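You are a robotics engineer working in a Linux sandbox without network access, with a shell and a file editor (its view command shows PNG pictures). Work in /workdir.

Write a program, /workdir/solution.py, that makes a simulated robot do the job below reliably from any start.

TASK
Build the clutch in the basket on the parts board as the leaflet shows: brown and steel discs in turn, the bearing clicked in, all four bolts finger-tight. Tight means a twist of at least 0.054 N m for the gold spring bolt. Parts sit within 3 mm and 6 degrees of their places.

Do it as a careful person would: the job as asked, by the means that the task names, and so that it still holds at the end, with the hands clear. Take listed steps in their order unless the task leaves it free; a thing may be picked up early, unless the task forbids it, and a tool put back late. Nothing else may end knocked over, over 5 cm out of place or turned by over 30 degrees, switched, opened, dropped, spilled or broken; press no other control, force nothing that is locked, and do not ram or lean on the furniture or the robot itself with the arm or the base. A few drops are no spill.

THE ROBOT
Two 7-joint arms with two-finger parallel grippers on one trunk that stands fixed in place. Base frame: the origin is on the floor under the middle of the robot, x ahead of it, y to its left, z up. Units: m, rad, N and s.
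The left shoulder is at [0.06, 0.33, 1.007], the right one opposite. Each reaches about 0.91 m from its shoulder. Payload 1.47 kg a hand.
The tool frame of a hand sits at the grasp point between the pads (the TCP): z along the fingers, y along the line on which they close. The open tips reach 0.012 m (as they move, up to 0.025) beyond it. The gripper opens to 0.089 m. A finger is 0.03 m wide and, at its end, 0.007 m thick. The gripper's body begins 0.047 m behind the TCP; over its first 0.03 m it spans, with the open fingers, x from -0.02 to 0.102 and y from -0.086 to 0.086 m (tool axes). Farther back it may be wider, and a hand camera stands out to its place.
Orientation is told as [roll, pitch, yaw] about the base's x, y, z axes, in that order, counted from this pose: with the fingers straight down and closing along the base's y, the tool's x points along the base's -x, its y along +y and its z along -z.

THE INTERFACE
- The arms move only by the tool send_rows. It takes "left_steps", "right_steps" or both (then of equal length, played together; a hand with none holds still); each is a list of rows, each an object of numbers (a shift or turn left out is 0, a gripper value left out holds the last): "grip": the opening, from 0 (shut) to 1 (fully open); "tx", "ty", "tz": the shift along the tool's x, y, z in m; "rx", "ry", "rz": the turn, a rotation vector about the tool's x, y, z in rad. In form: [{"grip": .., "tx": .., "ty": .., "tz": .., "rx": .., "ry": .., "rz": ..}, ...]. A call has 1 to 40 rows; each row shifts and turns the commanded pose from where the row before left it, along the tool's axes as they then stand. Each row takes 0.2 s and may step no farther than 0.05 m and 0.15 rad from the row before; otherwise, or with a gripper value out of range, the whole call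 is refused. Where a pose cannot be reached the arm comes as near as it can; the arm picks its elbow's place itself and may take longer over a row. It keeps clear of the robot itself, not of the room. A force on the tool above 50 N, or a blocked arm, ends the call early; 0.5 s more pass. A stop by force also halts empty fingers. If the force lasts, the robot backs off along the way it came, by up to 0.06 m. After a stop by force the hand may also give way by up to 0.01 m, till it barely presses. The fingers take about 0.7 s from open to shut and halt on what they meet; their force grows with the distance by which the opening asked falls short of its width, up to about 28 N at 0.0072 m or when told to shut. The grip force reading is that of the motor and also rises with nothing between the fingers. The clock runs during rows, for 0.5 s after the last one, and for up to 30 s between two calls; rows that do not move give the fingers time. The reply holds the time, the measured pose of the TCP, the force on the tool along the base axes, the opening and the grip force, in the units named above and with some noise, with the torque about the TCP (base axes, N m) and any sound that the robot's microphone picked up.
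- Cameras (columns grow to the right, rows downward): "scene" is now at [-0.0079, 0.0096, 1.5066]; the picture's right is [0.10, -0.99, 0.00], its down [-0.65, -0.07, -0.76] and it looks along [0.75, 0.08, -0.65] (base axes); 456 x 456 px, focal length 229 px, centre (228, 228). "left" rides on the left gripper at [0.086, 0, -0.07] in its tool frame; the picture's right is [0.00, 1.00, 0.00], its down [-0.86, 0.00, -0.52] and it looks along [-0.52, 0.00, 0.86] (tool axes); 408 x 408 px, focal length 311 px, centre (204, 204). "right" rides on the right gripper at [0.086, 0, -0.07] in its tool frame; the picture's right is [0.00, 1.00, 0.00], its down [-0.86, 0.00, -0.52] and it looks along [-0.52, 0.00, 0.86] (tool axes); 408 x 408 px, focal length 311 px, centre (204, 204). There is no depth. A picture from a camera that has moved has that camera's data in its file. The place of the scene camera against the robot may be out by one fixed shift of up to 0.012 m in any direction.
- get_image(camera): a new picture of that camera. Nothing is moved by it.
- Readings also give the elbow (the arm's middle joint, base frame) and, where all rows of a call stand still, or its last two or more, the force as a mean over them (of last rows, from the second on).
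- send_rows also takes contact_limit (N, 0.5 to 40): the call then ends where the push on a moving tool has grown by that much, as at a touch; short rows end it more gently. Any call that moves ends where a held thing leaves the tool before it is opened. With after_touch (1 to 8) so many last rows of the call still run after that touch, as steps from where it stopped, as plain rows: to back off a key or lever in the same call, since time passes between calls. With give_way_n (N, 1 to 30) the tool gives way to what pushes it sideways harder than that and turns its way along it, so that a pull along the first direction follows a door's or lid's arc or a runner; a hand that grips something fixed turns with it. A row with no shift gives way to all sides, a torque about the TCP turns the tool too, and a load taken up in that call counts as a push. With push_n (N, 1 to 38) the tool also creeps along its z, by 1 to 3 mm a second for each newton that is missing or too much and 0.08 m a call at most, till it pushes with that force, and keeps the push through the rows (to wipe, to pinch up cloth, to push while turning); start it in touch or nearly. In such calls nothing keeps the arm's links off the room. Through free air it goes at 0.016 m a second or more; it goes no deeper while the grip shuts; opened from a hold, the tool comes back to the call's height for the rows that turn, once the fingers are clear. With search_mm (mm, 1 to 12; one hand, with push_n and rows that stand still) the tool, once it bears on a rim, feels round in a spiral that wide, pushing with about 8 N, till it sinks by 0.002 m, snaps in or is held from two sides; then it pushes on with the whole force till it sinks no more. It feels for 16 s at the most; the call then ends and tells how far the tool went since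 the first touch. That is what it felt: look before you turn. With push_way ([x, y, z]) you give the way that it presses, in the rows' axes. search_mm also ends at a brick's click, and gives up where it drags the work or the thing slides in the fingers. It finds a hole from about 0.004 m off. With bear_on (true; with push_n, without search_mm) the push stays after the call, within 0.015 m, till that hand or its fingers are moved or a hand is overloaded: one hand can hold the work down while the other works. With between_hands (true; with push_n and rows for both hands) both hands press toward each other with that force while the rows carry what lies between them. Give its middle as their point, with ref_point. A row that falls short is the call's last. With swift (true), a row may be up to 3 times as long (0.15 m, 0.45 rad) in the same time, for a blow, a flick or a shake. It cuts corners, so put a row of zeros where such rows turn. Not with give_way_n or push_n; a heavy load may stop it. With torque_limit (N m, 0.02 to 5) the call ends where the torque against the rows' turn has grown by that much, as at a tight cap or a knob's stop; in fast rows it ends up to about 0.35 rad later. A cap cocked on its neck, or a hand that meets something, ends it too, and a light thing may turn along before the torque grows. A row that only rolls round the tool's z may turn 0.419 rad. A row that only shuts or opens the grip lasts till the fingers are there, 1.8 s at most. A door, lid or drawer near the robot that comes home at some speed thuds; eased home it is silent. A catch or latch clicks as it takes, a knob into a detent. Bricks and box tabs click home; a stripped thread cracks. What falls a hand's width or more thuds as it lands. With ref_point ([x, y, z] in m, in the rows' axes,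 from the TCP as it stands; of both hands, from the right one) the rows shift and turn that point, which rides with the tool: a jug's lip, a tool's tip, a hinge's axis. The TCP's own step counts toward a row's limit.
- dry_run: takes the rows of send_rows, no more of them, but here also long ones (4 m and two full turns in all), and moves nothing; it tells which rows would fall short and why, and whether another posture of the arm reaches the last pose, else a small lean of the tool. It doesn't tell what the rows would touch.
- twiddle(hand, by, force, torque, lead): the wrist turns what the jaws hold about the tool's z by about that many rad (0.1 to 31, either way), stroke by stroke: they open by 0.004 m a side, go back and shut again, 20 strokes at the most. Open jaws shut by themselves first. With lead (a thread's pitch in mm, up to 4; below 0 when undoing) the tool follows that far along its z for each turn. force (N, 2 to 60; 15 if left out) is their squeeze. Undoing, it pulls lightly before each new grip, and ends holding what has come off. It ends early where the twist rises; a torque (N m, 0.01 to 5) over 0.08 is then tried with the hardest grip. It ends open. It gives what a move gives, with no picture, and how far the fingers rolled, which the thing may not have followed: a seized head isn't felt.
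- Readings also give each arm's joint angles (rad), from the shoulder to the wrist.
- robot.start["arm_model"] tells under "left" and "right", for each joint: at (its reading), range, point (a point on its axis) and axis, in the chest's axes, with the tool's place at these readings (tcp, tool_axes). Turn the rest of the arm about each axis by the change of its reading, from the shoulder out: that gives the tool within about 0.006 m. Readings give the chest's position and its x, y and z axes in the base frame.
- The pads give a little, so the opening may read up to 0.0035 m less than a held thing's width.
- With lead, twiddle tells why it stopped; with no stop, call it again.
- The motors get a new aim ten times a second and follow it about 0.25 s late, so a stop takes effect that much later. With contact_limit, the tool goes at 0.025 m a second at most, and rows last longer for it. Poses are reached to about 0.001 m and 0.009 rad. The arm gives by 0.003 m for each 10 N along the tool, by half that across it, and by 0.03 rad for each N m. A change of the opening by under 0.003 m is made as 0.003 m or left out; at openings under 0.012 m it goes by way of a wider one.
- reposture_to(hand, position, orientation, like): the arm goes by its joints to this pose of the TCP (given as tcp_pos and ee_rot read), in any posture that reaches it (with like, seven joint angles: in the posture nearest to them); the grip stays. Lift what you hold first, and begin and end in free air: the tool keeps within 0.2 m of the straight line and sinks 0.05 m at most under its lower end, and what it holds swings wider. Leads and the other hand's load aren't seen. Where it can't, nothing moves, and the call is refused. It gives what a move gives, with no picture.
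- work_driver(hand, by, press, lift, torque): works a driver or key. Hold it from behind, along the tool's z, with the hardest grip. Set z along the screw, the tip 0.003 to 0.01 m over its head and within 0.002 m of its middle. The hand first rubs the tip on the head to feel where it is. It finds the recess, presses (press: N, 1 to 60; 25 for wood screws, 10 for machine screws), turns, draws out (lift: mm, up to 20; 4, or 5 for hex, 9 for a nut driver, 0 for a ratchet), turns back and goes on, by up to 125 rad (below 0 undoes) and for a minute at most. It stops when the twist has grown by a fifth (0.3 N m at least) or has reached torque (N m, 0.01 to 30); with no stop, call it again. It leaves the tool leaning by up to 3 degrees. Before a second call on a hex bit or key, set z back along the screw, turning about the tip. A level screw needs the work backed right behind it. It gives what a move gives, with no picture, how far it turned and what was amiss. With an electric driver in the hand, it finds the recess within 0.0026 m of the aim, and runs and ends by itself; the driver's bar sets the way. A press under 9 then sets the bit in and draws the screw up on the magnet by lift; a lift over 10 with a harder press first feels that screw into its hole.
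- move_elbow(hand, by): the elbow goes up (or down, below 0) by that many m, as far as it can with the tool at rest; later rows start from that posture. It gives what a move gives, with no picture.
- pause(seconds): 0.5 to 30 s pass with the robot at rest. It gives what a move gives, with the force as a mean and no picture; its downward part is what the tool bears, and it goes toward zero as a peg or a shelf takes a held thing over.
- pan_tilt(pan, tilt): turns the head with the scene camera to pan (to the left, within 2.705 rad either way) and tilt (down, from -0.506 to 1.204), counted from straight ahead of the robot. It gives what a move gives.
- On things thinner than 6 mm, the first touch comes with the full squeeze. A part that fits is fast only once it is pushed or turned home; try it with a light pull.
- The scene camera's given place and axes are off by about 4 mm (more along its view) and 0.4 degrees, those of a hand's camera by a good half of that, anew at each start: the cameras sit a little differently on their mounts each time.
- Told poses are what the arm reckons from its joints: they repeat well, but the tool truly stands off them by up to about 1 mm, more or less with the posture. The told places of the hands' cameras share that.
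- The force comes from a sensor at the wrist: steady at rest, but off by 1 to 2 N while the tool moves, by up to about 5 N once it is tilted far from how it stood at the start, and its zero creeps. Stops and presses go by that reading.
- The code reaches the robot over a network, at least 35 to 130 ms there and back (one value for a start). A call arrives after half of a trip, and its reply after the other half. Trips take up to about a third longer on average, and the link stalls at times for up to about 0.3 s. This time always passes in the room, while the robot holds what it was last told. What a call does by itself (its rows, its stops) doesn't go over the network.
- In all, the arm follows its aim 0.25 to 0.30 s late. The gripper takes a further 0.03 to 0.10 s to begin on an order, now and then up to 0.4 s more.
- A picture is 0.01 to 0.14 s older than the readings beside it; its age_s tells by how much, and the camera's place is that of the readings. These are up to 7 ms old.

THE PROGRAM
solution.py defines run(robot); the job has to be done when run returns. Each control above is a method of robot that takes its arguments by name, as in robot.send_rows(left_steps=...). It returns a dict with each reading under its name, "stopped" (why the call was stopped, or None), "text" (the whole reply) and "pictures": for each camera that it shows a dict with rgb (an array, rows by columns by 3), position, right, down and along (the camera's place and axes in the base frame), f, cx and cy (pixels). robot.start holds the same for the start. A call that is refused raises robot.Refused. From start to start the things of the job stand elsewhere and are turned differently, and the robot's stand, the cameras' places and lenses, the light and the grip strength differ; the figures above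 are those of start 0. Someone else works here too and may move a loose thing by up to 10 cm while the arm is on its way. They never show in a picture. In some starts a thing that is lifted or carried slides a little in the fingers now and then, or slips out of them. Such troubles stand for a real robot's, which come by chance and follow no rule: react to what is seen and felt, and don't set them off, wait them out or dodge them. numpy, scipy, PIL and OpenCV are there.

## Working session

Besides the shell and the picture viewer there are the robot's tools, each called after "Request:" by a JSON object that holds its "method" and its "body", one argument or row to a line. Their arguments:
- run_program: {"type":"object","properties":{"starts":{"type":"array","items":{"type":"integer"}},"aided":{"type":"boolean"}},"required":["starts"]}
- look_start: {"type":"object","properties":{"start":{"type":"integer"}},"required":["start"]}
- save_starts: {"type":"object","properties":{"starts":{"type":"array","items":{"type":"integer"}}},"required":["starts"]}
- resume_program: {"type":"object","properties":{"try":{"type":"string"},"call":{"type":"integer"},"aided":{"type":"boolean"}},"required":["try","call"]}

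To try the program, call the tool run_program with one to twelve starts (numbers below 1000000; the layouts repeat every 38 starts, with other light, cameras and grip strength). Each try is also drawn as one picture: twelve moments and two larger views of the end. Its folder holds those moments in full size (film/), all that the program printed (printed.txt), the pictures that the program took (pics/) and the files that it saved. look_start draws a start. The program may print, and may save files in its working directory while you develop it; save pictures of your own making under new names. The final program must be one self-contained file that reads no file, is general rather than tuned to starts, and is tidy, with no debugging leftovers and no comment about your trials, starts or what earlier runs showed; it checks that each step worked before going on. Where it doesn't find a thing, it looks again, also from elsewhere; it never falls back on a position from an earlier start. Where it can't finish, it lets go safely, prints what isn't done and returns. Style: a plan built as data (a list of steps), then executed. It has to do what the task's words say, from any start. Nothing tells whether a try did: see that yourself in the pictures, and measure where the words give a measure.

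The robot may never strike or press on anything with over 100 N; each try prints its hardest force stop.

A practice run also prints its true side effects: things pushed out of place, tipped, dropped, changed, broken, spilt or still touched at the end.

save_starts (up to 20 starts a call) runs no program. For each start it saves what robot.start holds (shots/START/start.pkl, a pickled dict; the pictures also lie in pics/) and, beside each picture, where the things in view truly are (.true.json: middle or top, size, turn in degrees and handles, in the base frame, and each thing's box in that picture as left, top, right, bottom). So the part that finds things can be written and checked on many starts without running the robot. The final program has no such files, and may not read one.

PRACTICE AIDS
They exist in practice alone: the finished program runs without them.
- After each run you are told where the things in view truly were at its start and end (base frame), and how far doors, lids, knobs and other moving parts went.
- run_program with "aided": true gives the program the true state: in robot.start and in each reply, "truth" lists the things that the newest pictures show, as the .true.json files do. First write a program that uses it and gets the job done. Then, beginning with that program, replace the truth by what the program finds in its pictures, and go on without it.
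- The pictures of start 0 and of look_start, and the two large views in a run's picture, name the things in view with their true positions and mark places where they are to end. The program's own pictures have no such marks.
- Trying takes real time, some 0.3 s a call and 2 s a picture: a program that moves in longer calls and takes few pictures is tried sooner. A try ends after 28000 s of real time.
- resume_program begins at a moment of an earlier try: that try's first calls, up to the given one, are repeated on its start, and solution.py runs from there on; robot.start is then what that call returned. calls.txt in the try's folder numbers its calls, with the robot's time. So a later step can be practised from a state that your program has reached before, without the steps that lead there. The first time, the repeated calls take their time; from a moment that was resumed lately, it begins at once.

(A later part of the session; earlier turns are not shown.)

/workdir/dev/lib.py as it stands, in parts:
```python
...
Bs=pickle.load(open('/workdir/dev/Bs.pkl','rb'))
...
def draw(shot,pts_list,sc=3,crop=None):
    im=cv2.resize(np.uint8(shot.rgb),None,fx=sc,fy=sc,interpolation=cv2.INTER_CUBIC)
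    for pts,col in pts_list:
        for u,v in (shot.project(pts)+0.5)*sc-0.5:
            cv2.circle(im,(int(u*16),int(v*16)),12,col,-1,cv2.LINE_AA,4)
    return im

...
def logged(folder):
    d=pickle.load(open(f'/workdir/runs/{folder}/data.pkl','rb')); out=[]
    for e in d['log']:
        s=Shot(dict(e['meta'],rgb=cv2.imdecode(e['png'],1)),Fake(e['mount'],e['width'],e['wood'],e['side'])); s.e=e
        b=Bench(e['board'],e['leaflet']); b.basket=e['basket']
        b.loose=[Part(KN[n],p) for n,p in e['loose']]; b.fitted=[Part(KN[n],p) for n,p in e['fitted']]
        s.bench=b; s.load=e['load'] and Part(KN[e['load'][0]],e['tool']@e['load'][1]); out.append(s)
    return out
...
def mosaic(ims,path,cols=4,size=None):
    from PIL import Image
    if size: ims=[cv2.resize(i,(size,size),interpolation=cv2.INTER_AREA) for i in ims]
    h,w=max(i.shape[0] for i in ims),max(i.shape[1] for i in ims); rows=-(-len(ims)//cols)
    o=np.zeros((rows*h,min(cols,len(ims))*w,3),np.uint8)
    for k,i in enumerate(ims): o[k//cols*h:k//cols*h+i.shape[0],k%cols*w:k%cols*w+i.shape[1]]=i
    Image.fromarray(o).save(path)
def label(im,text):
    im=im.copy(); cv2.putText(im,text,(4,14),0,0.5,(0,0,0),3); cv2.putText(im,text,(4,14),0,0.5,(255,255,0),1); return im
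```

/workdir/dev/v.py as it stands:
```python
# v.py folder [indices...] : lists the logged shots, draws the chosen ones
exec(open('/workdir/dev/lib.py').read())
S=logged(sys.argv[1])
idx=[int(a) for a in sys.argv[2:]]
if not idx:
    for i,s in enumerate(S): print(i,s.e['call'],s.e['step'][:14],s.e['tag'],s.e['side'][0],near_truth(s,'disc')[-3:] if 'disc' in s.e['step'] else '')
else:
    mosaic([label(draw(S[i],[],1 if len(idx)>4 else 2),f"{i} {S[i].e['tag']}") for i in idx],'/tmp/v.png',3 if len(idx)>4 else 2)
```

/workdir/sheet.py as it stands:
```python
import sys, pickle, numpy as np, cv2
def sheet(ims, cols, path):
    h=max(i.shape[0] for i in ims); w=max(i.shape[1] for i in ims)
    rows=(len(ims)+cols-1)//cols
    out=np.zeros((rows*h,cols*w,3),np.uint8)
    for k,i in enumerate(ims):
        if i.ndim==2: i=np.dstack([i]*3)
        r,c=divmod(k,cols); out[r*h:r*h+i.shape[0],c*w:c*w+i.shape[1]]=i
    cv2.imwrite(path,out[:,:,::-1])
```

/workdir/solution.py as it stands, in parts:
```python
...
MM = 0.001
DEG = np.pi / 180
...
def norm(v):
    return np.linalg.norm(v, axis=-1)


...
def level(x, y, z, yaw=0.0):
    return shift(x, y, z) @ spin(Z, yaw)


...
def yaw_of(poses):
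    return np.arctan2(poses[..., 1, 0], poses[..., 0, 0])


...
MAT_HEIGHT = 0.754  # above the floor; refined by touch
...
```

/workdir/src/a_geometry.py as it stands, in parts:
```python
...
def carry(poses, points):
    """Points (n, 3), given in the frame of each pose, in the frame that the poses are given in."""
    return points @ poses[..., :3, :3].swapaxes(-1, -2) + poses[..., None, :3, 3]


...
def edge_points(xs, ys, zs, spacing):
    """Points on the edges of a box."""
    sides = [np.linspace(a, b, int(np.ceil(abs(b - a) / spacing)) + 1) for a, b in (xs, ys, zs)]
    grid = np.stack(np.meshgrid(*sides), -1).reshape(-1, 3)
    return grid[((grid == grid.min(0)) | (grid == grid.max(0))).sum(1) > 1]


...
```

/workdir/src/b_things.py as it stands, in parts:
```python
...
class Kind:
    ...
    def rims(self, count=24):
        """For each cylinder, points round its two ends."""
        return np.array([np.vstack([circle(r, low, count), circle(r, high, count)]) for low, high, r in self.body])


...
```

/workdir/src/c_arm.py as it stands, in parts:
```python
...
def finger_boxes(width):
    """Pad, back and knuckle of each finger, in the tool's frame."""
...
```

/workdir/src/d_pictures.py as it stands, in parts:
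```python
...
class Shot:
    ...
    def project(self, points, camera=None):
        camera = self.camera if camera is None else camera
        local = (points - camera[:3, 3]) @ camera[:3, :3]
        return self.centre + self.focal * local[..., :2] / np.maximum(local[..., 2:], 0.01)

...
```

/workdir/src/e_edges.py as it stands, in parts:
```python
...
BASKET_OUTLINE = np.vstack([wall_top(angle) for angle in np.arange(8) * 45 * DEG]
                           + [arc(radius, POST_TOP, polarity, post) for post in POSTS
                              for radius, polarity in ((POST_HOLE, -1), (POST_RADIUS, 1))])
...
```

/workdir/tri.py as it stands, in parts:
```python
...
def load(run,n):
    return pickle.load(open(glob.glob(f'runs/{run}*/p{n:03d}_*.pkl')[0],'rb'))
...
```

Request:
{"method": "run_program", "body": {
  "starts": [2,10,7,20],
  "aided": true
}}

```text
start 2: the program ran to its end; ended at 2094 s after 963 calls; force stops 0; side effects: none; picture: runs/028_start2/film.png
truly, at the start (base frame, m): brown friction disc middle [0.407, 0.248, 0.81], turned -90.0 degrees; steel clutch disc middle [0.551, 0.248, 0.805], turned -90.0 degrees; brown friction disc middle [0.443, 0.248, 0.81], turned -90.0 degrees; steel clutch disc middle [0.587, 0.248, 0.805], turned -90.0 degrees; brown friction disc middle [0.479, 0.248, 0.81], turned -90.0 degrees; steel clutch disc middle [0.623, 0.248, 0.805], turned -90.0 degrees; brown friction disc middle [0.515, 0.248, 0.81], turned -90.0 degrees; four-cup pressure plate middle [0.585, -0.14, 0.765], turned -90.0 degrees; red clutch spring middle [0.385, -0.159, 0.766], turned -63.0 degrees; red clutch spring middle [0.67, -0.098, 0.754], turned -12.0 degrees; red clutch spring middle [0.464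, -0.182, 0.766], turned -179.0 degrees; red clutch spring middle [0.564, -0.33, 0.754], turned 23.0 degrees; black lifter pin middle [0.481, -0.309, 0.761], turned 10.0 degrees; gold spring bolt middle [0.395, 0.034, 0.763], turned 127.0 degrees; gold spring bolt middle [0.72, -0.24, 0.751], turned 67.0 degrees; gold spring bolt middle [0.517, -0.061, 0.763], turned -166.0 degrees
truly, at the end (base frame, m): four-cup pressure plate middle [0.526, 0.038, 0.791], turned -180.0 degrees; black lifter pin middle [0.526, 0.038, 0.808], turned 40.0 degrees; gold spring bolt middle [0.544, 0.057, 0.808], turned 105.0 degrees
 parts  c76 t119  | 
1 brown disc 1  c118 t197  -102.1 g2.8 -71.7 D[-3.9 -5.1 45.5] y22.9 s0.37  -40.3 -39.1 | [0.6 0.6 0.2] t0 y-179
2 steel disc 1  c142 t241  -98.0 g1.5 -46.7 | [ 0.4 -0.3  1.1] t0 y166
3 brown disc 2  c185 t314  -101.8 g2.8 -71.7 D[-2.8 -8.8 45.7] y19.5 s0.42  -40.0 -39.5 | [1.7 0.8 0.7] t0 y135
4 steel disc 2  c216 t363  -98.2 g1.5 -50.9 | [0.4 0.  0.3] t0 y165
5 brown disc 3  c261 t433  -102.2 g2.8 -71.2 D[-0.7  6.2 45.4] y22.6 s0.36  -39.8 -39.2 | [0.5 1.  0.2] t0 y45
6 steel disc 3  c287 t475  -98.2 g1.5 -55.2 | [0.5 0.6 0.8] t0 y-14
7 brown disc 4  c331 t545  -102.2 g2.8 -71.8 D[-0.6  6.3 45.2] y23.2 s0.38  -39.6 -38.7 | [0.4 1.1 0.6] t0 y46
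8 pressure plate  c370 t596  -18.1 g32.3 T56.1 T56.1 T54.4 -36.9 | [0.4 0.9 0.1] t0 y-180
   move bearing tilt 62: right lean -15 w26 tools 47/15 -> 0 c11.7
9 bearing  c455 t745  -1.0 g26.0 T-0.8 -2.1 g26.0 -45.9 | [ 0.4 -0.1  0. ] t0 y147
   ! 463 send_rows  heard: snap
10 clicking the bearing in  c464 t760  g0.0 T52.9 | [ 1.5 -0.   0.2] t0 y147
11 spring 1  c511 t836  -17.8 g18.1 T26.5 | [-0.2  0.4 -0.3] t0 y-149
12 spring 2  c541 t882  -5.5 g18.1 T26.6 | [-0.8  0.6 -0.3] t0 y68
   move spring tilt 0: left lean 15 w17 tools 15/15 -> seat c0.7
13 spring 3  c588 t964  -18.3 g17.2 T39.1 T26.2 | [ 1.   0.3 -0. ] t0 y-47
   move spring tilt 0: left lean -15 w17 tools 15/15 -> seat c0.7
14 spring 4  c620 t1032  -4.8 g18.1 T25.5 | [0.1 0.9 0.3] t0 y123
15 bolt 1  c696 t1152  -14.2 g9.9 T55.9 T56.1 T56.1 T55.9 T55.9 T56.0 T55.9 T56.1 T56.1 T56.0 T50.1 | [-1.2  1.6 -0.4] t0 y104
   ! 709 twiddle the twist at the wrist rose to the torque asked for 
16 tightening bolt 1  c714 t1317  T62.5 T56.5 | [-1.3  1.5 -0.5] t0 y104
17 bolt 2  c745 t1360  -14.3 g11.2 T50.2 | [-0.8  0.8 -0.3] t0 y147
   ! 756 twiddle the twist at the wrist rose to the torque asked for 
18 tightening bolt 2  c761 t1524  T62.8 T56.9 | [-0.7  0.8 -0. ] t0 y147
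   move bolt tilt 0: right lean -15 w10 tools 15/15 -> seat c1.6
19 bolt 3  c800 t1591  -3.1 g9.9 T55.4 T49.6 | [-0.4  0.9  0. ] t0 y150
   ! 812 twiddle the twist at the wrist rose to the torque asked for 
20 tightening bolt 3  c817 t1751  T63.1 T57.3 | [-1.2  1.6  0.2] t0 y149
21 bolt 4  c855 t1798  -15.4 g11.6 T51.0 | [-0.9  0.8 -0. ] t0 y163
   ! 866 twiddle the twist at the wrist rose to the torque asked for 
22 tightening bolt 4  c871 t1955  T62.7 T56.7 | [-0.7  1.1 -0.2] t0 y163
23 lifter pin  c960 t2084  -10.8 g13.6 T52.2 T52.0 T52.1 T52.2 -44.2 | [-0.4  1.3  0.5] t0 y40

start 10: the program ran to its end; ended at 1088 s after 710 calls; force stops 0; side effects: none; picture: runs/028_start10/film.png
truly, at the start (base frame, m): brown friction disc middle [0.254, 0.534, 0.81], turned -45.0 degrees; steel clutch disc middle [0.356, 0.636, 0.805], turned -45.0 degrees; brown friction disc middle [0.279, 0.559, 0.81], turned -45.0 degrees; steel clutch disc middle [0.381, 0.661, 0.805], turned -45.0 degrees; brown friction disc middle [0.305, 0.585, 0.81], turned -45.0 degrees; steel clutch disc middle [0.407, 0.687, 0.805], turned -45.0 degrees; brown friction disc middle [0.33, 0.61, 0.81], turned -45.0 degrees; four-cup pressure plate middle [0.654, 0.385, 0.765], turned -45.0 degrees; red clutch spring middle [0.56, 0.607, 0.749], turned -41.0 degrees; red clutch spring middle [0.701, 0.311, 0.766], turned 9.0 degrees; red clutch spring middle [0.408, 0.306, 0.754], turned 86.0 degrees; red clutch spring middle [0.712, 0.227, 0.766], turned 45.0 degrees; black lifter pin middle [0.804, 0.32, 0.761], turned 72.0 degrees; gold spring bolt middle [0.681, 0.473, 0.751], turned -163.0 degrees; gold spring bolt middle [0.631, 0.244, 0.763], turned 140.0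 degrees; gold spring bolt middle [0.465, 0.253, 0.751], turned 162.0 degrees
truly, at the end (base frame, m): brown friction disc middle [0.485, 0.47, 0.789], turned 90.0 degrees; brown friction disc middle [0.485, 0.47, 0.784], turned -135.0 degrees; brown friction disc middle [0.485, 0.47, 0.78], turned -135.0 degrees; brown friction disc middle [0.484, 0.471, 0.775], turned -135.0 degrees; four-cup pressure plate middle [0.485, 0.47, 0.791], turned 135.0 degrees; red clutch spring middle [0.485, 0.443, 0.794], turned 165.0 degrees; red clutch spring middle [0.512, 0.47, 0.794], turned 24.0 degrees; red clutch spring middle [0.485, 0.496, 0.794], turned 162.0 degrees; red clutch spring middle [0.485, 0.492, 0.823], turned -159.0 degrees; gold spring bolt middle [0.681, 0.473, 0.751], turned -163.0 degrees; blue release bearing middle [0.485, 0.47, 0.802], turned 52.0 degrees; clutch basket with hub middle [0.485, 0.47, 0.782], turned -45.0 degrees; clutch parts board middle [0.499, 0.442, 0.758], turned -45.0 degrees; clutch leaflet middle [0.68, 0.723, 0.873], turned -59.0 degrees
0 finding the parts  c73 t125  | 
1 brown disc 1  c117 t190  -101.8 g2.9 -68.5 D[-4.3 -4.8 45.3] y23.3 s0.41  -40.5 -39.6 | [ 1.   2.8 -0.1] t0 y-135
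2 steel disc 1  c144 t235  -98.0 g1.6 -45.8 | [1.  1.7 0.3] t0 y-147
3 brown disc 2  c189 t303  -102.1 g2.9 -69.1 D[-4.4 -4.4 45.3] y23.1 s0.43  T40.6 -38.6 | [0.9 1.6 0.4] t0 y-135
4 steel disc 2  c216 t345  -98.4 g1.6 -49.4 | [0.4 2.4 0.1] t0 y-149
5 brown disc 3  c260 t412  -102.1 g2.9 -68.6 D[-4.4 -4.2 45.3] y23.3 s0.46  -40.4 -39.7 | [ 1.   2.9 -0.2] t0 y-135
6 steel disc 3  c284 t452  -98.4 g1.6 -55.4 | [0.1 2.3 0.3] t0 y32
7 brown disc 4  c327 t521  -104.0 g2.9 -68.1 D[-0.2 -1.4 44.8] y23.0 s0.54  T40.2 -38.4 | [1.1 1.2 0.6] t0 y90
8 pressure plate  c366 t578  -19.9 g33.3 T56.7 T50.3 T37.3 | [ 0.1  0.9 -0.3] t0 y134
   move bearing tilt 0: left lean -15 w26 tools 15/15 -> 0 c8.6
9 bearing  c421 t668  --7.9 g25.6 T-1.4 -3.7 g25.6 T48.2 | [-0.3  1.7 -0.5] t0 y52
   ! 429 send_rows  heard: snap
10 clicking the bearing in  c430 t682  g0.0 T53.7 | [ 0.9  1.6 -0. ] t0 y52
spring 1: the spring doesn't go in
11 spring 1  c528 t817  -16.4 g17.9 T53.3 T54.8 T38.3 T37.8 T54.4 T54.5 T54.3 T38.2 T37.7 T54.2 T54.6 T54.4 T54.4 --13.4 g17.3 T27.6 | [-2.9 -1.7 28.7] t6 y-159
   move spring tilt 90: left lean -60 w17 tools 30/46 -> 15 c9.5
   move spring tilt 0: left lean -15 w17 tools 15/15 -> seat c0.7
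12 spring 2  c588 t917  --5.9 g17.9 T2.0 -17.5 g17.3 T54.1 T55.0 T25.8 | [ 0.6  1.8 -0.3] t180 y165
13 spring 3  c623 t970  -17.2 g17.9 T25.8 | [ 0.5  2.2 -0.4] t0 y24
spring 4: no spring is to be seen
spring 4: no spring is to be seen
spring 4: no spring is to be seen
14 spring 4 FAILED c710 t1087  |

start 7: the program ran to its end; ended at 1092 s after 690 calls; force stops 0; side effects: none; picture: runs/028_start7/film.png
truly, at the start (base frame, m): brown friction disc middle [0.607, 0.298, 0.81], turned -90.0 degrees; steel clutch disc middle [0.751, 0.298, 0.805], turned -90.0 degrees; brown friction disc middle [0.643, 0.298, 0.81], turned -90.0 degrees; steel clutch disc middle [0.787, 0.298, 0.805], turned -90.0 degrees; brown friction disc middle [0.679, 0.298, 0.81], turned -90.0 degrees; steel clutch disc middle [0.823, 0.298, 0.805], turned -90.0 degrees; brown friction disc middle [0.715, 0.298, 0.81], turned -90.0 degrees; four-cup pressure plate middle [0.785, -0.09, 0.765], turned -90.0 degrees; red clutch spring middle [0.604, -0.082, 0.766], turned -169.0 degrees; red clutch spring middle [0.576, -0.042, 0.766], turned -98.0 degrees; red clutch spring middle [0.598, 0.066, 0.766], turned -34.0 degrees; red clutch spring middle [0.878, -0.216, 0.754], turned -43.0 degrees; black lifter pin middle [0.655, -0.241, 0.761], turned -143.0 degrees; gold spring bolt middle [0.663, -0.016, 0.763], turned 77.0 degrees; gold spring bolt middle [0.73, -0.178, 0.763], turned -138.0 degrees; gold spring bolt middle [0.611, -0.016, 0.763], turned 78.0 degrees
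truly, at the end (base frame, m): brown friction disc middle [0.726, 0.09, 0.789], turned -180.0 degrees; brown friction disc middle [0.726, 0.09, 0.784], turned 135.0 degrees; brown friction disc middle [0.726, 0.091, 0.78], turned 180.0 degrees; four-cup pressure plate middle [0.725, 0.089, 0.791], turned -90.0 degrees; red clutch spring middle [0.745, 0.07, 0.794], turned 161.0 degrees; red clutch spring middle [0.706, 0.07, 0.794], turned -7.0 degrees; red clutch spring middle [0.745, 0.109, 0.794], turned -137.0 degrees; red clutch spring middle [0.706, 0.109, 0.794], turned -74.0 degrees; gold spring bolt middle [0.663, -0.016, 0.763], turned 77.0 degrees; gold spring bolt middle [0.745, 0.109, 0.814], turned 105.0 degrees; blue release bearing middle [0.725, 0.089, 0.802], turned 33.0 degrees; clutch basket with hub middle [0.725, 0.09, 0.782], turned -90.0 degrees; clutch parts board middle [0.715, 0.06, 0.758], turned -90.0 degrees; clutch leaflet middle [1.039, 0.123, 0.873], turned -85.0 degrees
brown disc 2  c189 t315  -102.1 g2.9 -71.8 D[-3.9 -5.6 45.6] y22.9 s0.43  -41.1 -39.3 | [-1.   1.   0.3] t0 y-180
4 steel disc 2  c217 t365  -98.1 g2.1 -51.7 | [-0.9  1.4  0.4] t0 y118
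5 brown disc 3  c266 t436  -102.9 g2.9 -72.0 D[-3.7 -5.3 45.6] y22.4 s0.40  -40.6 -40.0 | [-0.9 -0.  -0.3] t0 y135
6 steel disc 3  c290 t481  -96.7 g2.5 -55.7 | [-1.9  1.3  0.7] t0 y121
7 brown disc 4  c334 t546  -103.0 g2.9 -71.8 D[-3.9 -5.5 45.6] y22.8 s0.40  -40.1 -39.0 | [-0.9  0.1 -0.1] t0 y-180
   move pressure plate tilt 0: right lean 30 w33 tools 30/30 -> seat c4.0
8 pressure plate  c373 t613  -20.7 g33.3 T28.1 | [-1.3 -0.6 -0.4] t0 y-90
   move bearing tilt 0: right lean 0 w26 tools 0/0 -> 0 c7.8
9 bearing  c448 t735  -0.6 g25.3 T-1.7 -2.7 g26.0 -46.4 | [-1.9  1.2  0.1] t0 y33
   ! 456 send_rows  heard: snap
10 clicking the bearing in  c457 t750  g0.0 T54.1 | [-1.   0.4  0.5] t0 y32
   move spring tilt 0: left lean -15 w17 tools 15/15 -> seat c0.7
11 spring 1  c504 t812  -17.2 g17.3 T53.6 T54.6 T54.2 T38.6 T25.7 | [-0.4  0.1  0.2] t0 y-137
12 spring 2  c547 t872  -16.8 g18.1 T55.4 T55.3 T39.0 -25.9 | [-1.2  0.3  0.2] t0 y-7
   move spring tilt 0: left lean 15 w17 tools 15/15 -> seat c1.0
13 spring 3  c590 t931  -20.5 g18.1 T39.6 T55.0 T27.0 | [-0.1  0.3  0. ] t0 y161
   move spring tilt 0: right lean 30 w17 tools 30/30 -> seat c3.6
14 spring 4  c632 t1007  -1.3 g18.1 -29.0 | [-0.9 -0.7  0.3] t0 y-74
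   move bolt tilt 0: left lean 15 w10 tools 15/15 -> seat c1.6
15 bolt 1  c678 t1079  -16.8 g10.1 T51.0 | [-0.1 -0.2  0.1] t0 y105
tightening bolt 1: the left arm fell short of its goal
~~~~~~~^^^^^^^^^^^^^^^^^^^^^^^^^^^^^^^^^^^^^^^^^^^^^^^^^^^^^^^^^^^
  File "solution.py", line 517, in move
    raise Setback(f"the {self.side} arm fell short of its goal")
<run_path>.Setback: the left arm fell short of its goal

During handling of the above exception, another exception occurred:

Traceback (most recent call last):
  File "solution.py", line 1860, in run
    ok = attempt(f, step)
  File "solution.py", line 1763, in attempt
    fitter.make_safe()
    ~~~~~~~~~~~~~~~~^^
  File "solution.py", line 1721, in make_safe
    arm.rise(30 * MM, 0.01)
    ~~~~~~~~^^^^^^^^^^^^^^^
  File "solution.py", line 520, in rise
    self.move(moved(self.aim, height * Z), step=step)
    ~~~~~~~~~^^^^^^^^^^^^^^^^^^^^^^^^^^^^^^^^^^^^^^^^
  File "solution.py", line 517, in move
    raise Setback(f"the {self.side} arm fell short of its goal")
<run_path>.Setback: the left arm fell short of its goal

start 20: the program ran to its end; ended at 467 s after 286 calls; force stops 0; side effects: none; picture: runs/028_start20/film.png
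truly, at the start (base frame, m): brown friction disc middle [0.507, 0.298, 0.81], turned -90.0 degrees; steel clutch disc middle [0.651, 0.298, 0.805], turned -90.0 degrees; brown friction disc middle [0.543, 0.298, 0.81], turned -90.0 degrees; steel clutch disc middle [0.687, 0.298, 0.805], turned -90.0 degrees; brown friction disc middle [0.579, 0.298, 0.81], turned -90.0 degrees; steel clutch disc middle [0.723, 0.298, 0.805], turned -90.0 degrees; brown friction disc middle [0.615, 0.298, 0.81], turned -90.0 degrees; four-cup pressure plate middle [0.693, -0.096, 0.765], turned 16.0 degrees; red clutch spring middle [0.482, 0.041, 0.766], turned 8.0 degrees; red clutch spring middle [0.518, 0.036, 0.766], turned 1.0 degrees; red clutch spring middle [0.517, -0.276, 0.754], turned 72.0 degrees; black lifter pin middle [0.627, -0.22, 0.761], turned -57.0 degrees; gold spring bolt middle [0.449, -0.043, 0.751], turned -2.0 degrees; gold spring bolt middle [0.761, 0.049, 0.751], turned 79.0 degrees; gold spring bolt middle [0.532, 0.127, 0.763], turned -46.0 degrees; gold spring bolt middle [0.752, -0.198, 0.763], turned 64.0 degrees
truly, at the end (base frame, m): brown friction disc middle [0.626, 0.087, 0.805], turned 22.0 degrees; steel clutch disc middle [0.578, 0.044, 0.786], turned -174.0 degrees; brown friction disc middle [0.621, 0.085, 0.8], turned 175.0 degrees; steel clutch disc middle [0.624, 0.09, 0.778], turned 166.0 degrees; brown friction disc middle [0.646, 0.299, 0.777], turned -68.0 degrees; steel clutch disc middle [0.624, 0.092, 0.803], turned -14.0 degrees; brown friction disc middle [0.625, 0.09, 0.775], turned -180.0 degrees; four-cup pressure plate middle [0.693, -0.096, 0.765], turned 16.0 degrees; red clutch spring middle [0.482, 0.041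, 0.766], turned 8.0 degrees; red clutch spring middle [0.517, 0.036, 0.766], turned 0.0 degrees; gold spring bolt middle [0.532, 0.127, 0.763], turned -46.0 degrees; gold spring bolt middle [0.752, -0.198, 0.763], turned 64.0 degrees; blue release bearing middle [0.779, -0.217, 0.744], turned -152.0 degrees; clutch basket with hub middle [0.625, 0.09, 0.782], turned -90.0 degrees; clutch parts board middle [0.615, 0.06, 0.758], turned -90.0 degrees; clutch leaflet middle [0.954, 0.071, 0.873], turned -86.0 degrees
0 finding the parts  c73 t122  | 
1 brown disc 1  c119 t205  -101.6 g2.9 -68.2 D[-5.1 -4.5 45.5] y23.6 s0.40  -40.9 -40.2 | [-0.   1.   0.7] t0 y-180
   ! 131 send_rows stopped in row 5 (left hand): the held thing left the tool;  
steel disc 1: the left arm was stopped: the held thing left the tool
2 steel disc 1  c155 t264  -98.1 g1.7 -98.5 g1.7 -45.2 | [-0.8  1.2  1.2] t0 y166
   ! 166 send_rows stopped in row 4 (left hand): the held thing left the tool;  
brown disc 2: the left arm was stopped: the held thing left the tool
3 brown disc 2  c208 t345  -101.5 g2.9 -102.6 g2.9 -68.9 D[-1.6 -6.3 46.2] y26.1 s0.32  -41.0 -40.6 | [-4.  -2.  21.2] t0 y175
4 steel disc 2  c231 t383  -98.1 g1.7 -50.8 | [-1.   3.3 21.3] t0 y-14
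brown disc 3: the fingers don't get into the brown disc
brown disc 3: the fingers missed the brown disc
brown disc 3: the fingers missed the brown disc
5 brown disc 3 FAILED c286 t467  -101.5 g2.9 -68.8 D[-1.  -2.9 46.6] y22.1 s0.56  T49.9 -96.1 g0.0 -96.6 g0.0 | [ 1.1 -1.7 21.1] t0 y22
```

View /workdir/runs/028_start20/film.png

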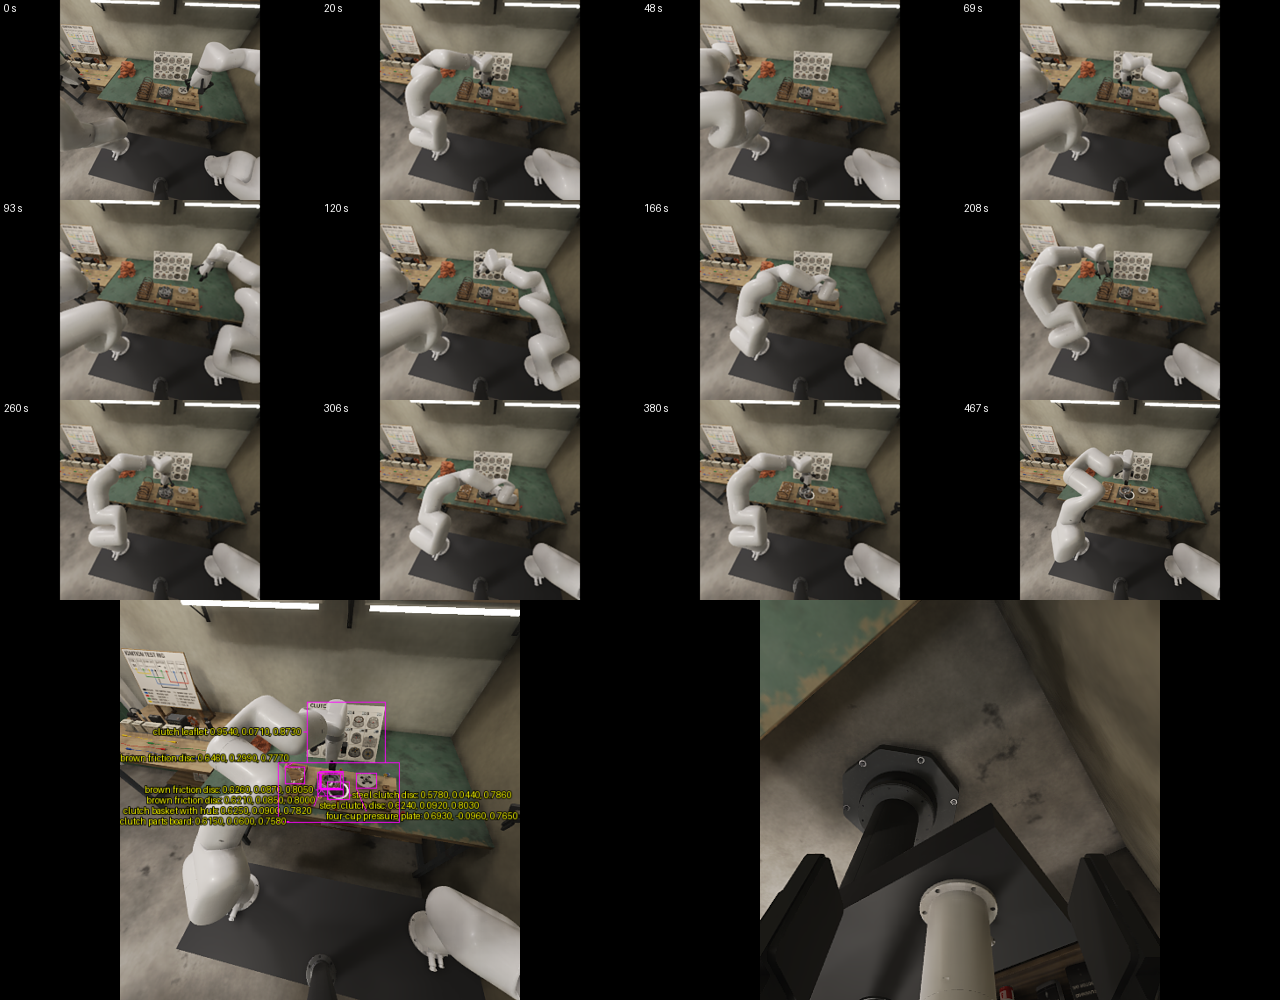

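```bash
cd /workdir; python3 dev/v.py 028_start20 | tail -16 | cut -c1-100; python3 dev/v.py 028_start20 21 22 23 24 25 26 27 28 29
```

```text
21 137 steel disc 1 take_disc<fit_steel l [('brown', [-0.0, 1.0, 21.7], 0, np.float64(-180.1))]
22 146 steel disc 1 lay_disc<fit_steel l [('steel', [-17.0, -14.9, 92.7], 17, np.float64(-177.1)), (
23 155 steel disc 1 hover_over<look_into_basket l [('steel', [-0.5, 1.4, 24.9], 0, np.float64(165.7)
24 160 brown disc 2 take_disc<fit_brown l [('steel', [-0.8, 1.2, 24.5], 0, np.float64(165.7)), ('bro
25 172 brown disc 2 take_disc<fit_brown l [('steel', [-0.8, 1.2, 24.5], 0, np.float64(165.7)), ('bro
26 181 brown disc 2 lay_disc<fit_brown l [('brown', [0.2, -0.8, 105.5], 22, np.float64(155.7)), ('st
27 192 brown disc 2 hover_over<look_into_basket l [('brown', [-3.8, -3.5, 52.0], 5, np.float64(158.8
28 208 brown disc 2 fit_brown<attempt l [('brown', [-4.0, -2.0, 46.8], 0, np.float64(174.9)), ('stee
29 213 steel disc 2 take_disc<fit_steel l [('brown', [-4.0, -2.0, 46.8], 0, np.float64(174.9)), ('st
30 222 steel disc 2 lay_disc<fit_steel l [('steel', [-1.0, 1.0, 24.8], 0, np.float64(165.9)), ('stee
31 231 steel disc 2 hover_over<look_into_basket l [('steel', [-1.1, 0.6, 24.6], 0, np.float64(165.8)
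32 238 brown disc 3 take_disc<fit_brown l [('steel', [-1.0, 1.3, 24.2], 0, np.float64(165.8)), ('ste
33 247 brown disc 3 lay_disc<fit_brown l [('steel', [-1.0, 1.3, 24.2], 0, np.float64(165.8)), ('stee
34 258 brown disc 3 hover_over<look_into_basket l [('steel', [-1.2, 0.3, 24.5], 0, np.float64(165.8)
35 270 brown disc 3 take_disc<fit_brown l [('steel', [-0.9, 1.3, 24.3], 0, np.float64(165.8)), ('ste
36 280 brown disc 3 take_disc<fit_brown l [('steel', [-0.9, 1.3, 24.3], 0, np.float64(165.8)), ('ste
```

View /tmp/v.png

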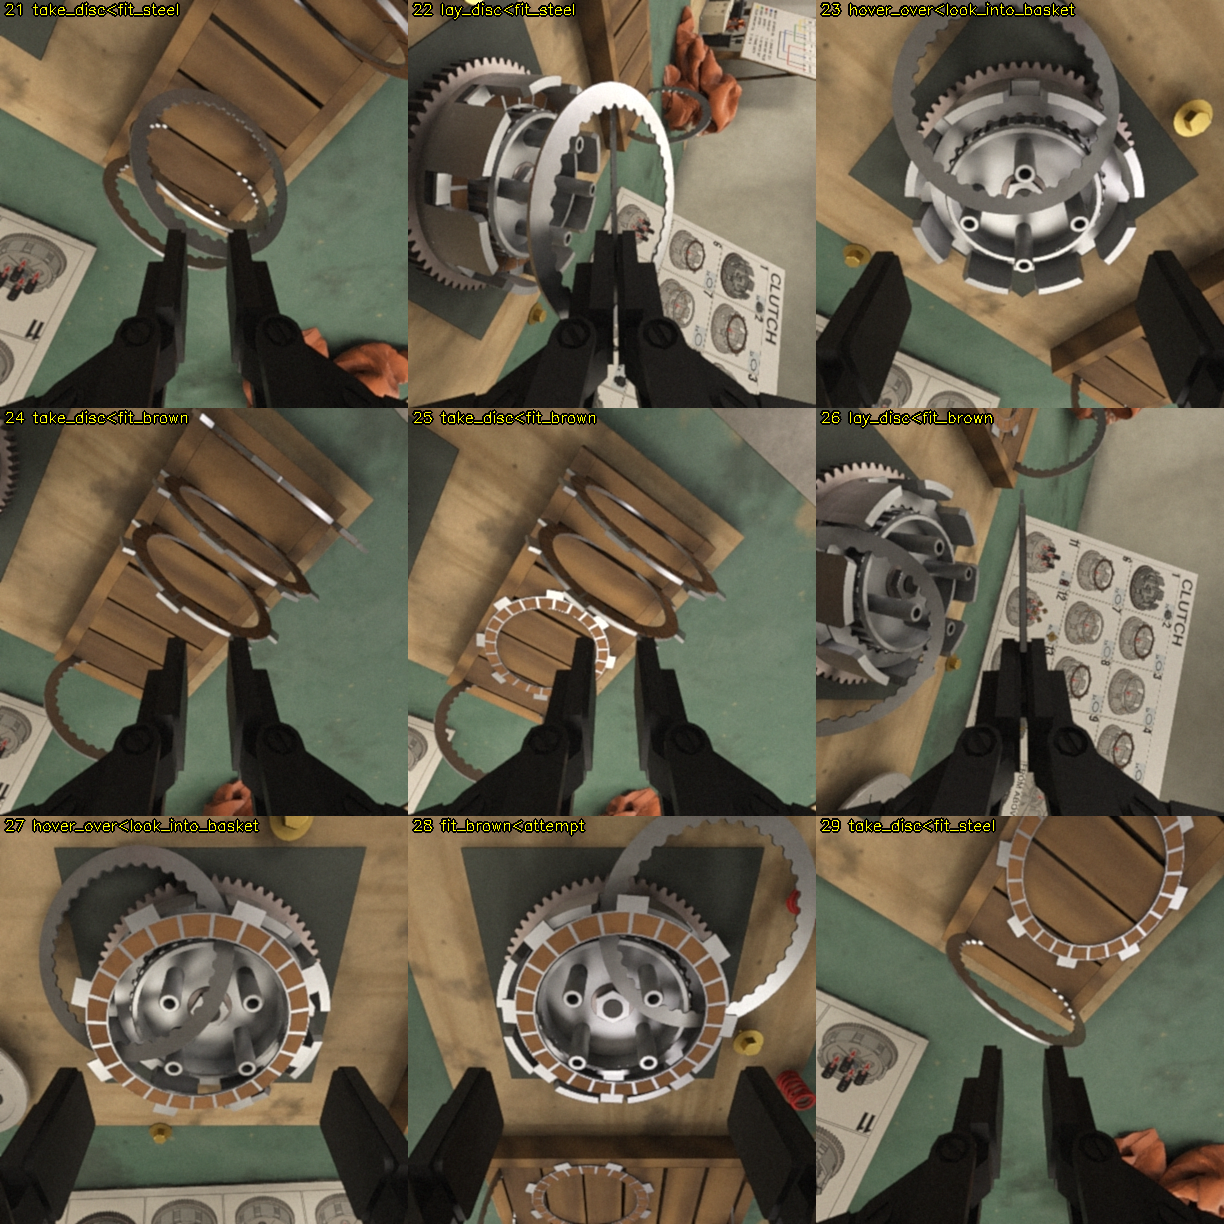

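```bash
cd /workdir && for f in runs/027_* runs/028_*; do echo $f $(stat -c %y $f/solution.py | cut -c12-19) $(ls -t $f/pics | tail -1 | xargs -I{} stat -c %y $f/pics/{} | cut -c12-19) $(stat -c %y $f/data.pkl | cut -c12-19) $(stat -c %y $f/film.png | cut -c12-19); done
cat > dev/t21.py <<'EOF'
exec(open('/workdir/dev/lib.py').read())
W={'spring':'spring','bolt':'bolt','bearing':'bearing','lifter pin':'pin','pressure plate':'plate'}
for f in sys.argv[1:]:
  S=logged(f); n=int(f.split('start')[1]); B=Bs[n%38]; true=level(B[0],B[1],MAT_HEIGHT,B[2])
  for i,s in enumerate(S):
    if not (s.e['tag'].startswith('insert') and s.load): continue
    word=W[s.load.kind.name]
    ts=[t for t in s.e['truth'] if word in t['name'] and 'clutch spring' in t['name'] or (word!='spring' and word in t['name'])]
    t=min(ts,key=lambda t:norm(np.array(t['centre'])-s.load.middle),default=None)
    nb=S[i+1].bench.basket
    tb=[t for t in s.e['truth'] if 'basket' in t['name']]
    eh=(np.array(t['centre'])-s.load.middle)/MM if t else np.full(3,np.nan); eb=(true[:3,3]-nb[:3,3])/MM
    T=s.e['tool'][:3,:3]
    print(f[-7:],i,s.e['step'][:10].ljust(10),s.e['side'][0],'held',np.round(eh,1),'basket',np.round(eb,1),'yaw %.1f'%((yaw_of(nb)-B[2])/DEG),'net(tool)',np.round(T.T@(eh-eb),1),'tilt',t and t['tilt'],'toolyaw %d'%(yaw_of(s.e['tool'])/DEG), tb[0]['centre'] if tb else '')
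EOF
python3 dev/t21.py 028_start2 028_start10 028_start7
```

```text
runs/027_start10 08:53:31 00:00:00 08:59:55 00:00:00
runs/027_start2 08:53:31 00:00:00 09:04:24 00:00:00
runs/027_start20 08:53:32 00:00:00 09:04:20 00:00:00
runs/027_start7 08:53:32 00:00:00 09:01:11 00:00:00
runs/028_start10 09:06:58 00:00:00 09:26:36 00:00:00
runs/028_start2 09:06:58 00:00:00 09:57:13 00:00:00
runs/028_start20 09:06:59 00:00:00 09:14:13 00:00:00
runs/028_start7 09:06:59 00:00:00 09:26:25 00:00:00
_start2 44 pressure p l held [ 0.9 -0.4  0. ] basket [0.4 0.9 0.4] yaw -0.2 net(tool) [0.5 1.3 0.3] tilt 0 toolyaw 0 [0.525, 0.04, 0.782]
_start2 56 bearing    l held [-0.7  0.2  1. ] basket [0.4 0.9 0. ] yaw -0.2 net(tool) [-0.2  1.2 -0.9] tilt 1 toolyaw -45 [0.525, 0.04, 0.782]
_start2 64 spring 1   r held [-0.1  0.3 -1.1] basket [-1.1  1.5 -0.3] yaw -0.0 net(tool) [-0.1  1.5  0.8] tilt 0 toolyaw 44 
_start2 69 spring 2   r held [-1.1  0.1 -0.9] basket [-0.9  1.5 -0.3] yaw -0.1 net(tool) [-1.1  0.8  0.6] tilt 1 toolyaw 44 
_start2 76 spring 3   l held [-1.2  0.4 -0.5] basket [-0.   1.1 -0. ] yaw -0.3 net(tool) [-0.4  1.3  0.4] tilt 0 toolyaw -45 
_start2 81 spring 4   l held [-0.7 -0.4  0.7] basket [0.1 1.1 0.3] yaw -0.3 net(tool) [ 0.5  1.6 -0.5] tilt 0 toolyaw -45 
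_start2 88 bolt 1     r held [ 0.5  2.  -1.5] basket [-1.   1.6 -0.4] yaw -0.1 net(tool) [1.3 0.8 1.2] tilt 1 toolyaw 44 
_start2 94 bolt 2     r held [ 0.   0.3 -0.6] basket [-1.   1.7 -0.3] yaw -0.1 net(tool) [0.1 1.7 0.4] tilt 0 toolyaw 29 
_start2 100 bolt 3     r held [-1.   0.6 -0.6] basket [-1.3  1.9  0. ] yaw 0.3 net(tool) [-0.3  1.2  0.7] tilt 1 toolyaw 29 
_start2 106 bolt 4     r held [-0.4  1.9 -0.9] basket [-1.   2.8 -0. ] yaw 0.1 net(tool) [-0.2  1.1  0.9] tilt 2 toolyaw 44 
_start2 121 lifter pin r held [0.1 0.9 0.6] basket [-1.4  3.3  0. ] yaw 0.4 net(tool) [ 0.1  2.7 -0.5] tilt 1 toolyaw 30 
start10 44 pressure p l held [-1.4 -0.2 -1.3] basket [-1.1  2.   0. ] yaw -0.1 net(tool) [-1.8  1.4  1.3] tilt 0 toolyaw 44 [0.484, 0.47, 0.782]
start10 52 bearing    l held [ 0.1  1.2 -0.7] basket [-0.9  2.4 -0.5] yaw -0.2 net(tool) [0.9 1.1 0.2] tilt 0 toolyaw 0 [0.484, 0.47, 0.782]
start10 58 spring 1   l held [-0.7  0.9  0.7] basket [-1.4  2.1 -0.1] yaw 0.0 net(tool) [-1.2  0.8 -0.8] tilt 1 toolyaw 89 
start10 62 spring 1   l held [-0.7  0.9 -1. ] basket [-1.3  2.1 -0.3] yaw -0.0 net(tool) [-1.2  0.5  0.8] tilt 0 toolyaw 89 
start10 70 spring 2   l held [0.1 1.5 0.6] basket [-1.3  2.  -0.3] yaw -0.0 net(tool) [-0.7  1.5 -0.7] tilt 180 toolyaw 89 
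start10 75 spring 3   l held [-1.2  1.5 -0.6] basket [-1.7  2.2 -0.4] yaw -0.3 net(tool) [0.5 0.6 0.2] tilt 0 toolyaw 0 
_start7 44 pressure p r held [-0.3 -0.5 -0.3] basket [-0.3 -0.6 -0.1] yaw 0.2 net(tool) [-0.  -0.1  0.2] tilt 0 toolyaw 0 [0.725, 0.09, 0.782]
_start7 54 bearing    l held [-0.8 -0.9  0.1] basket [-0.9  0.2  0.1] yaw 0.2 net(tool) [-0.7  0.9  0. ] tilt 1 toolyaw 45 [0.725, 0.09, 0.782]
_start7 60 spring 1   l held [-0.2  0.8  0.5] basket [-1.3  0.2  0.2] yaw 0.1 net(tool) [-1.2 -0.4  0. ] tilt 1 toolyaw -134 [0.725, 0.09, 0.782]
_start7 65 spring 2   l held [-1.  -1.3  0.7] basket [-1.3  0.2  0.2] yaw 0.1 net(tool) [-0.9  1.3 -0.5] tilt 0 toolyaw 45 [0.725, 0.09, 0.782]
_start7 70 spring 3   l held [-0.9 -0.2 -1.2] basket [-1.   0.2  0. ] yaw 0.0 net(tool) [-0.   0.3  1.3] tilt 0 toolyaw -29 [0.725, 0.09, 0.782]
_start7 75 spring 4   r held [-1.8 -0.2  1.3] basket [-1.1 -0.7  0.3] yaw 0.2 net(tool) [-0.2 -0.3 -1.2] tilt 1 toolyaw -14 [0.725, 0.09, 0.782]
_start7 82 bolt 1     l held [-1.5 -0.2 -1.6] basket [-1.  -0.   0.1] yaw 0.1 net(tool) [-0.8  0.2  1.6] tilt 1 toolyaw -15 [0.725, 0.09, 0.782]
```

```bash
cd /workdir && cat > dev/t22.py <<'EOF'
exec(open('/workdir/dev/lib.py').read())
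ims=[]
for a in sys.argv[1:]:
    f,i=a.split(':'); i=int(i); S=logged(f); s=S[i]; nb=S[i+1].bench.basket
    pts=[(carry(s.load.pose,s.load.kind.rims(24).reshape(-1,3)),(0,255,0)),(carry(nb,BASKET_OUTLINE[:,:3]),(0,255,255))]
    pts+=[(carry(s.e['tool'],np.vstack([edge_points(*b,0.003) for b in finger_boxes(s.e['width'])[::3]])),(255,0,255))]
    im=draw(s,pts,5); u,v=np.int32(s.project(s.load.middle)*5)
    ims.append(label(im[max(v-450,0):v+200,u-325:u+325],a))
mosaic(ims,'/tmp/v.png',3)
EOF
python3 dev/t22.py 028_start2:56 028_start2:64 028_start2:88 028_start2:121 028_start10:58 028_start7:60
```

```text
(no output)
```

View /tmp/v.png

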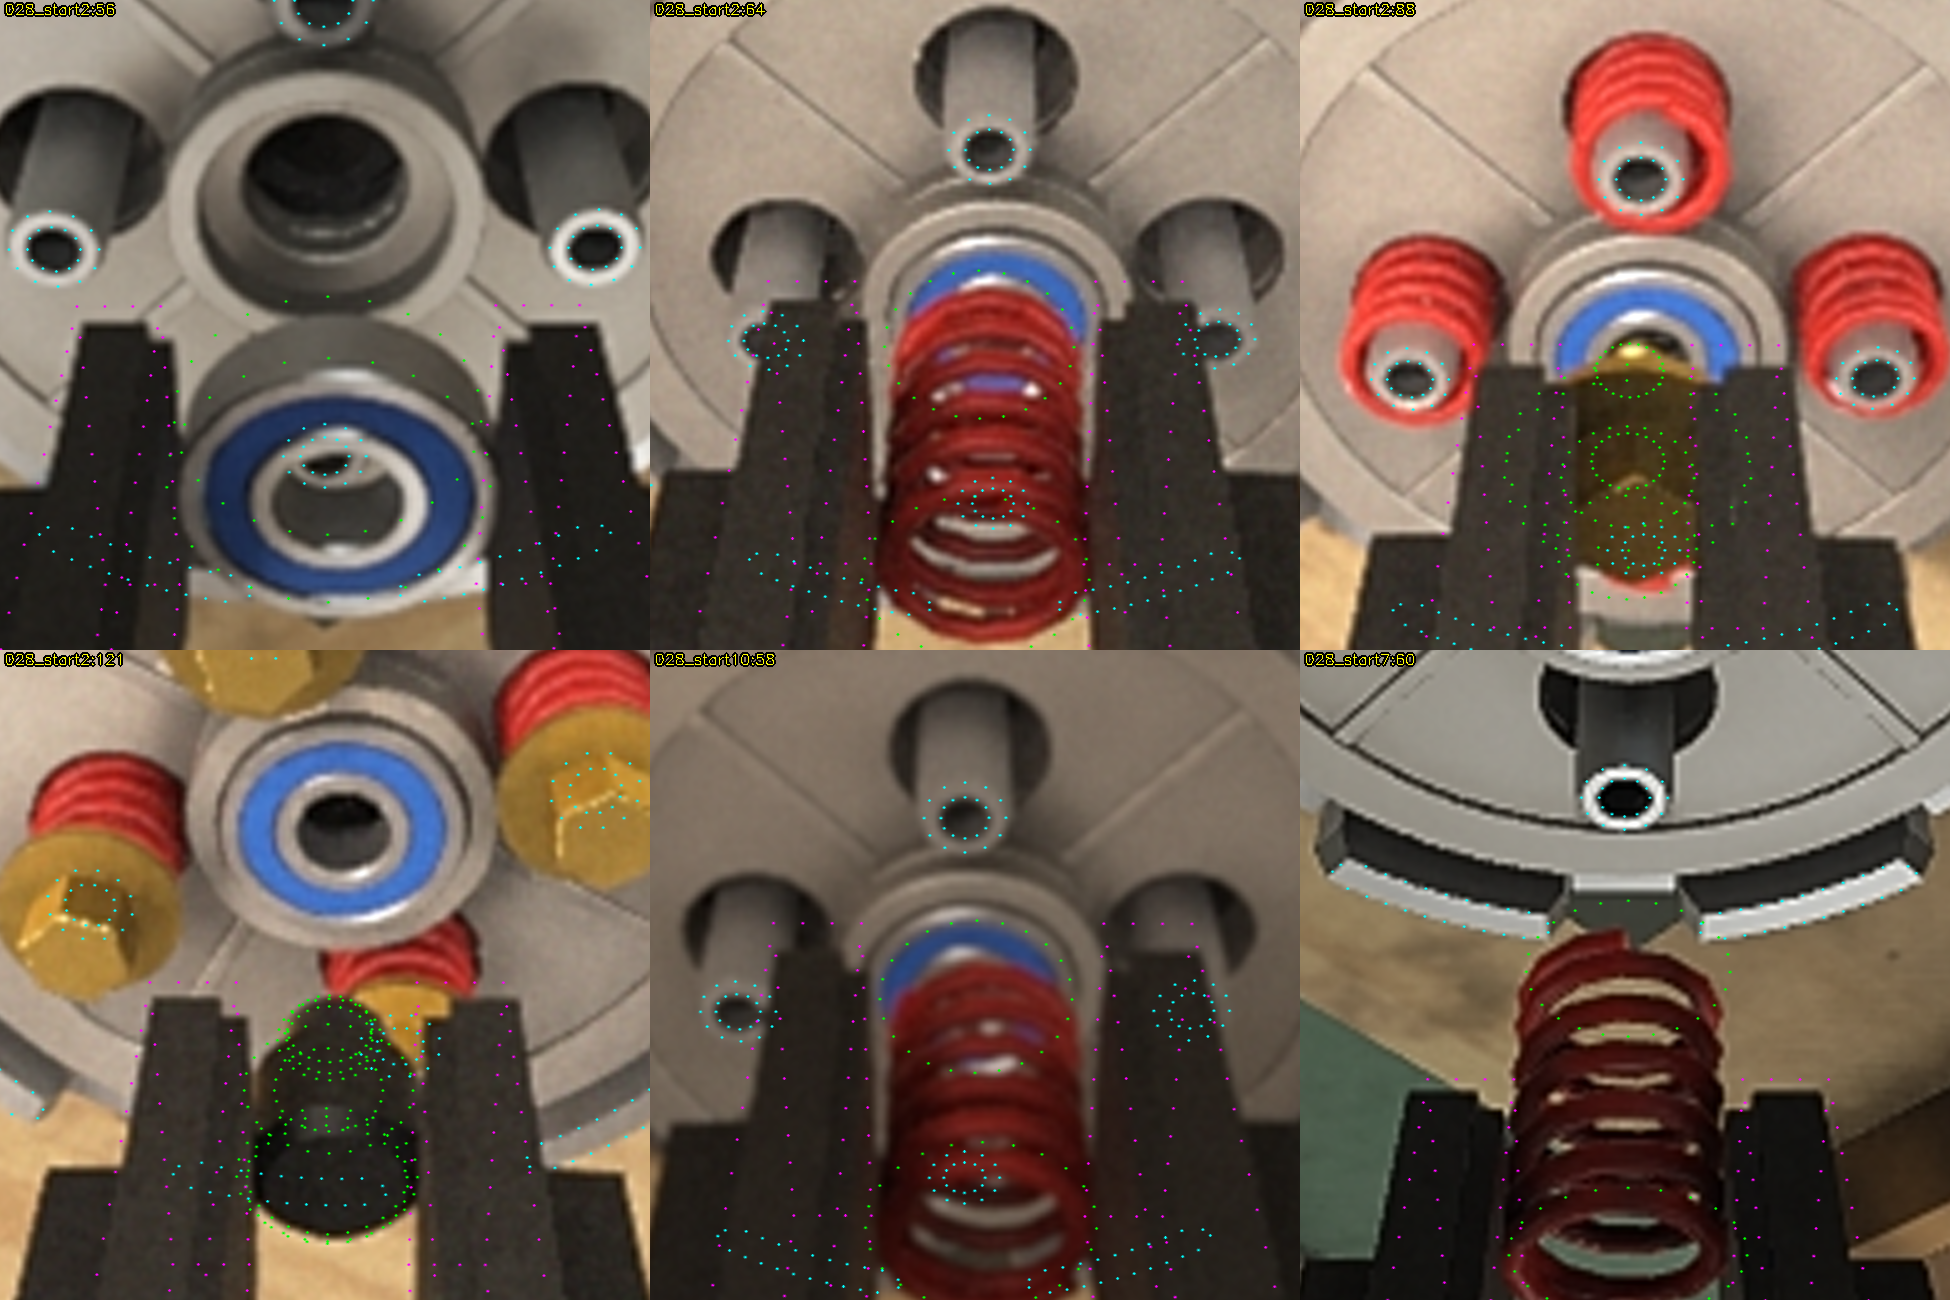

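```bash
cd /workdir && cat > dev/t23.py <<'EOF'
exec(open('/workdir/dev/lib.py').read())
S=logged('028_start2'); ims=[]
for i in (2,7,16,43):
    s=S[i]
    pts=[(carry(s.e['tool'],np.vstack([edge_points(*b,0.002) for b in finger_boxes(s.e['width'])])),(255,0,255))]
    s.rgb=255*(s.rgb/255)**0.55
    im=draw(s,pts,6); u,v=np.int32(s.project(carry(s.e['tool'],np.array([[0.005,-s.e['width']/2,0.005]]))[0])*6)
    ims.append(label(im[max(v-300,0):v+500,max(u-400,0):max(u-400,0)+800],'%d %.1f'%(i,s.e['width']/MM)))
mosaic(ims,'/tmp/v.png',2)
EOF
python3 dev/t23.py
```

```text
(no output)
```

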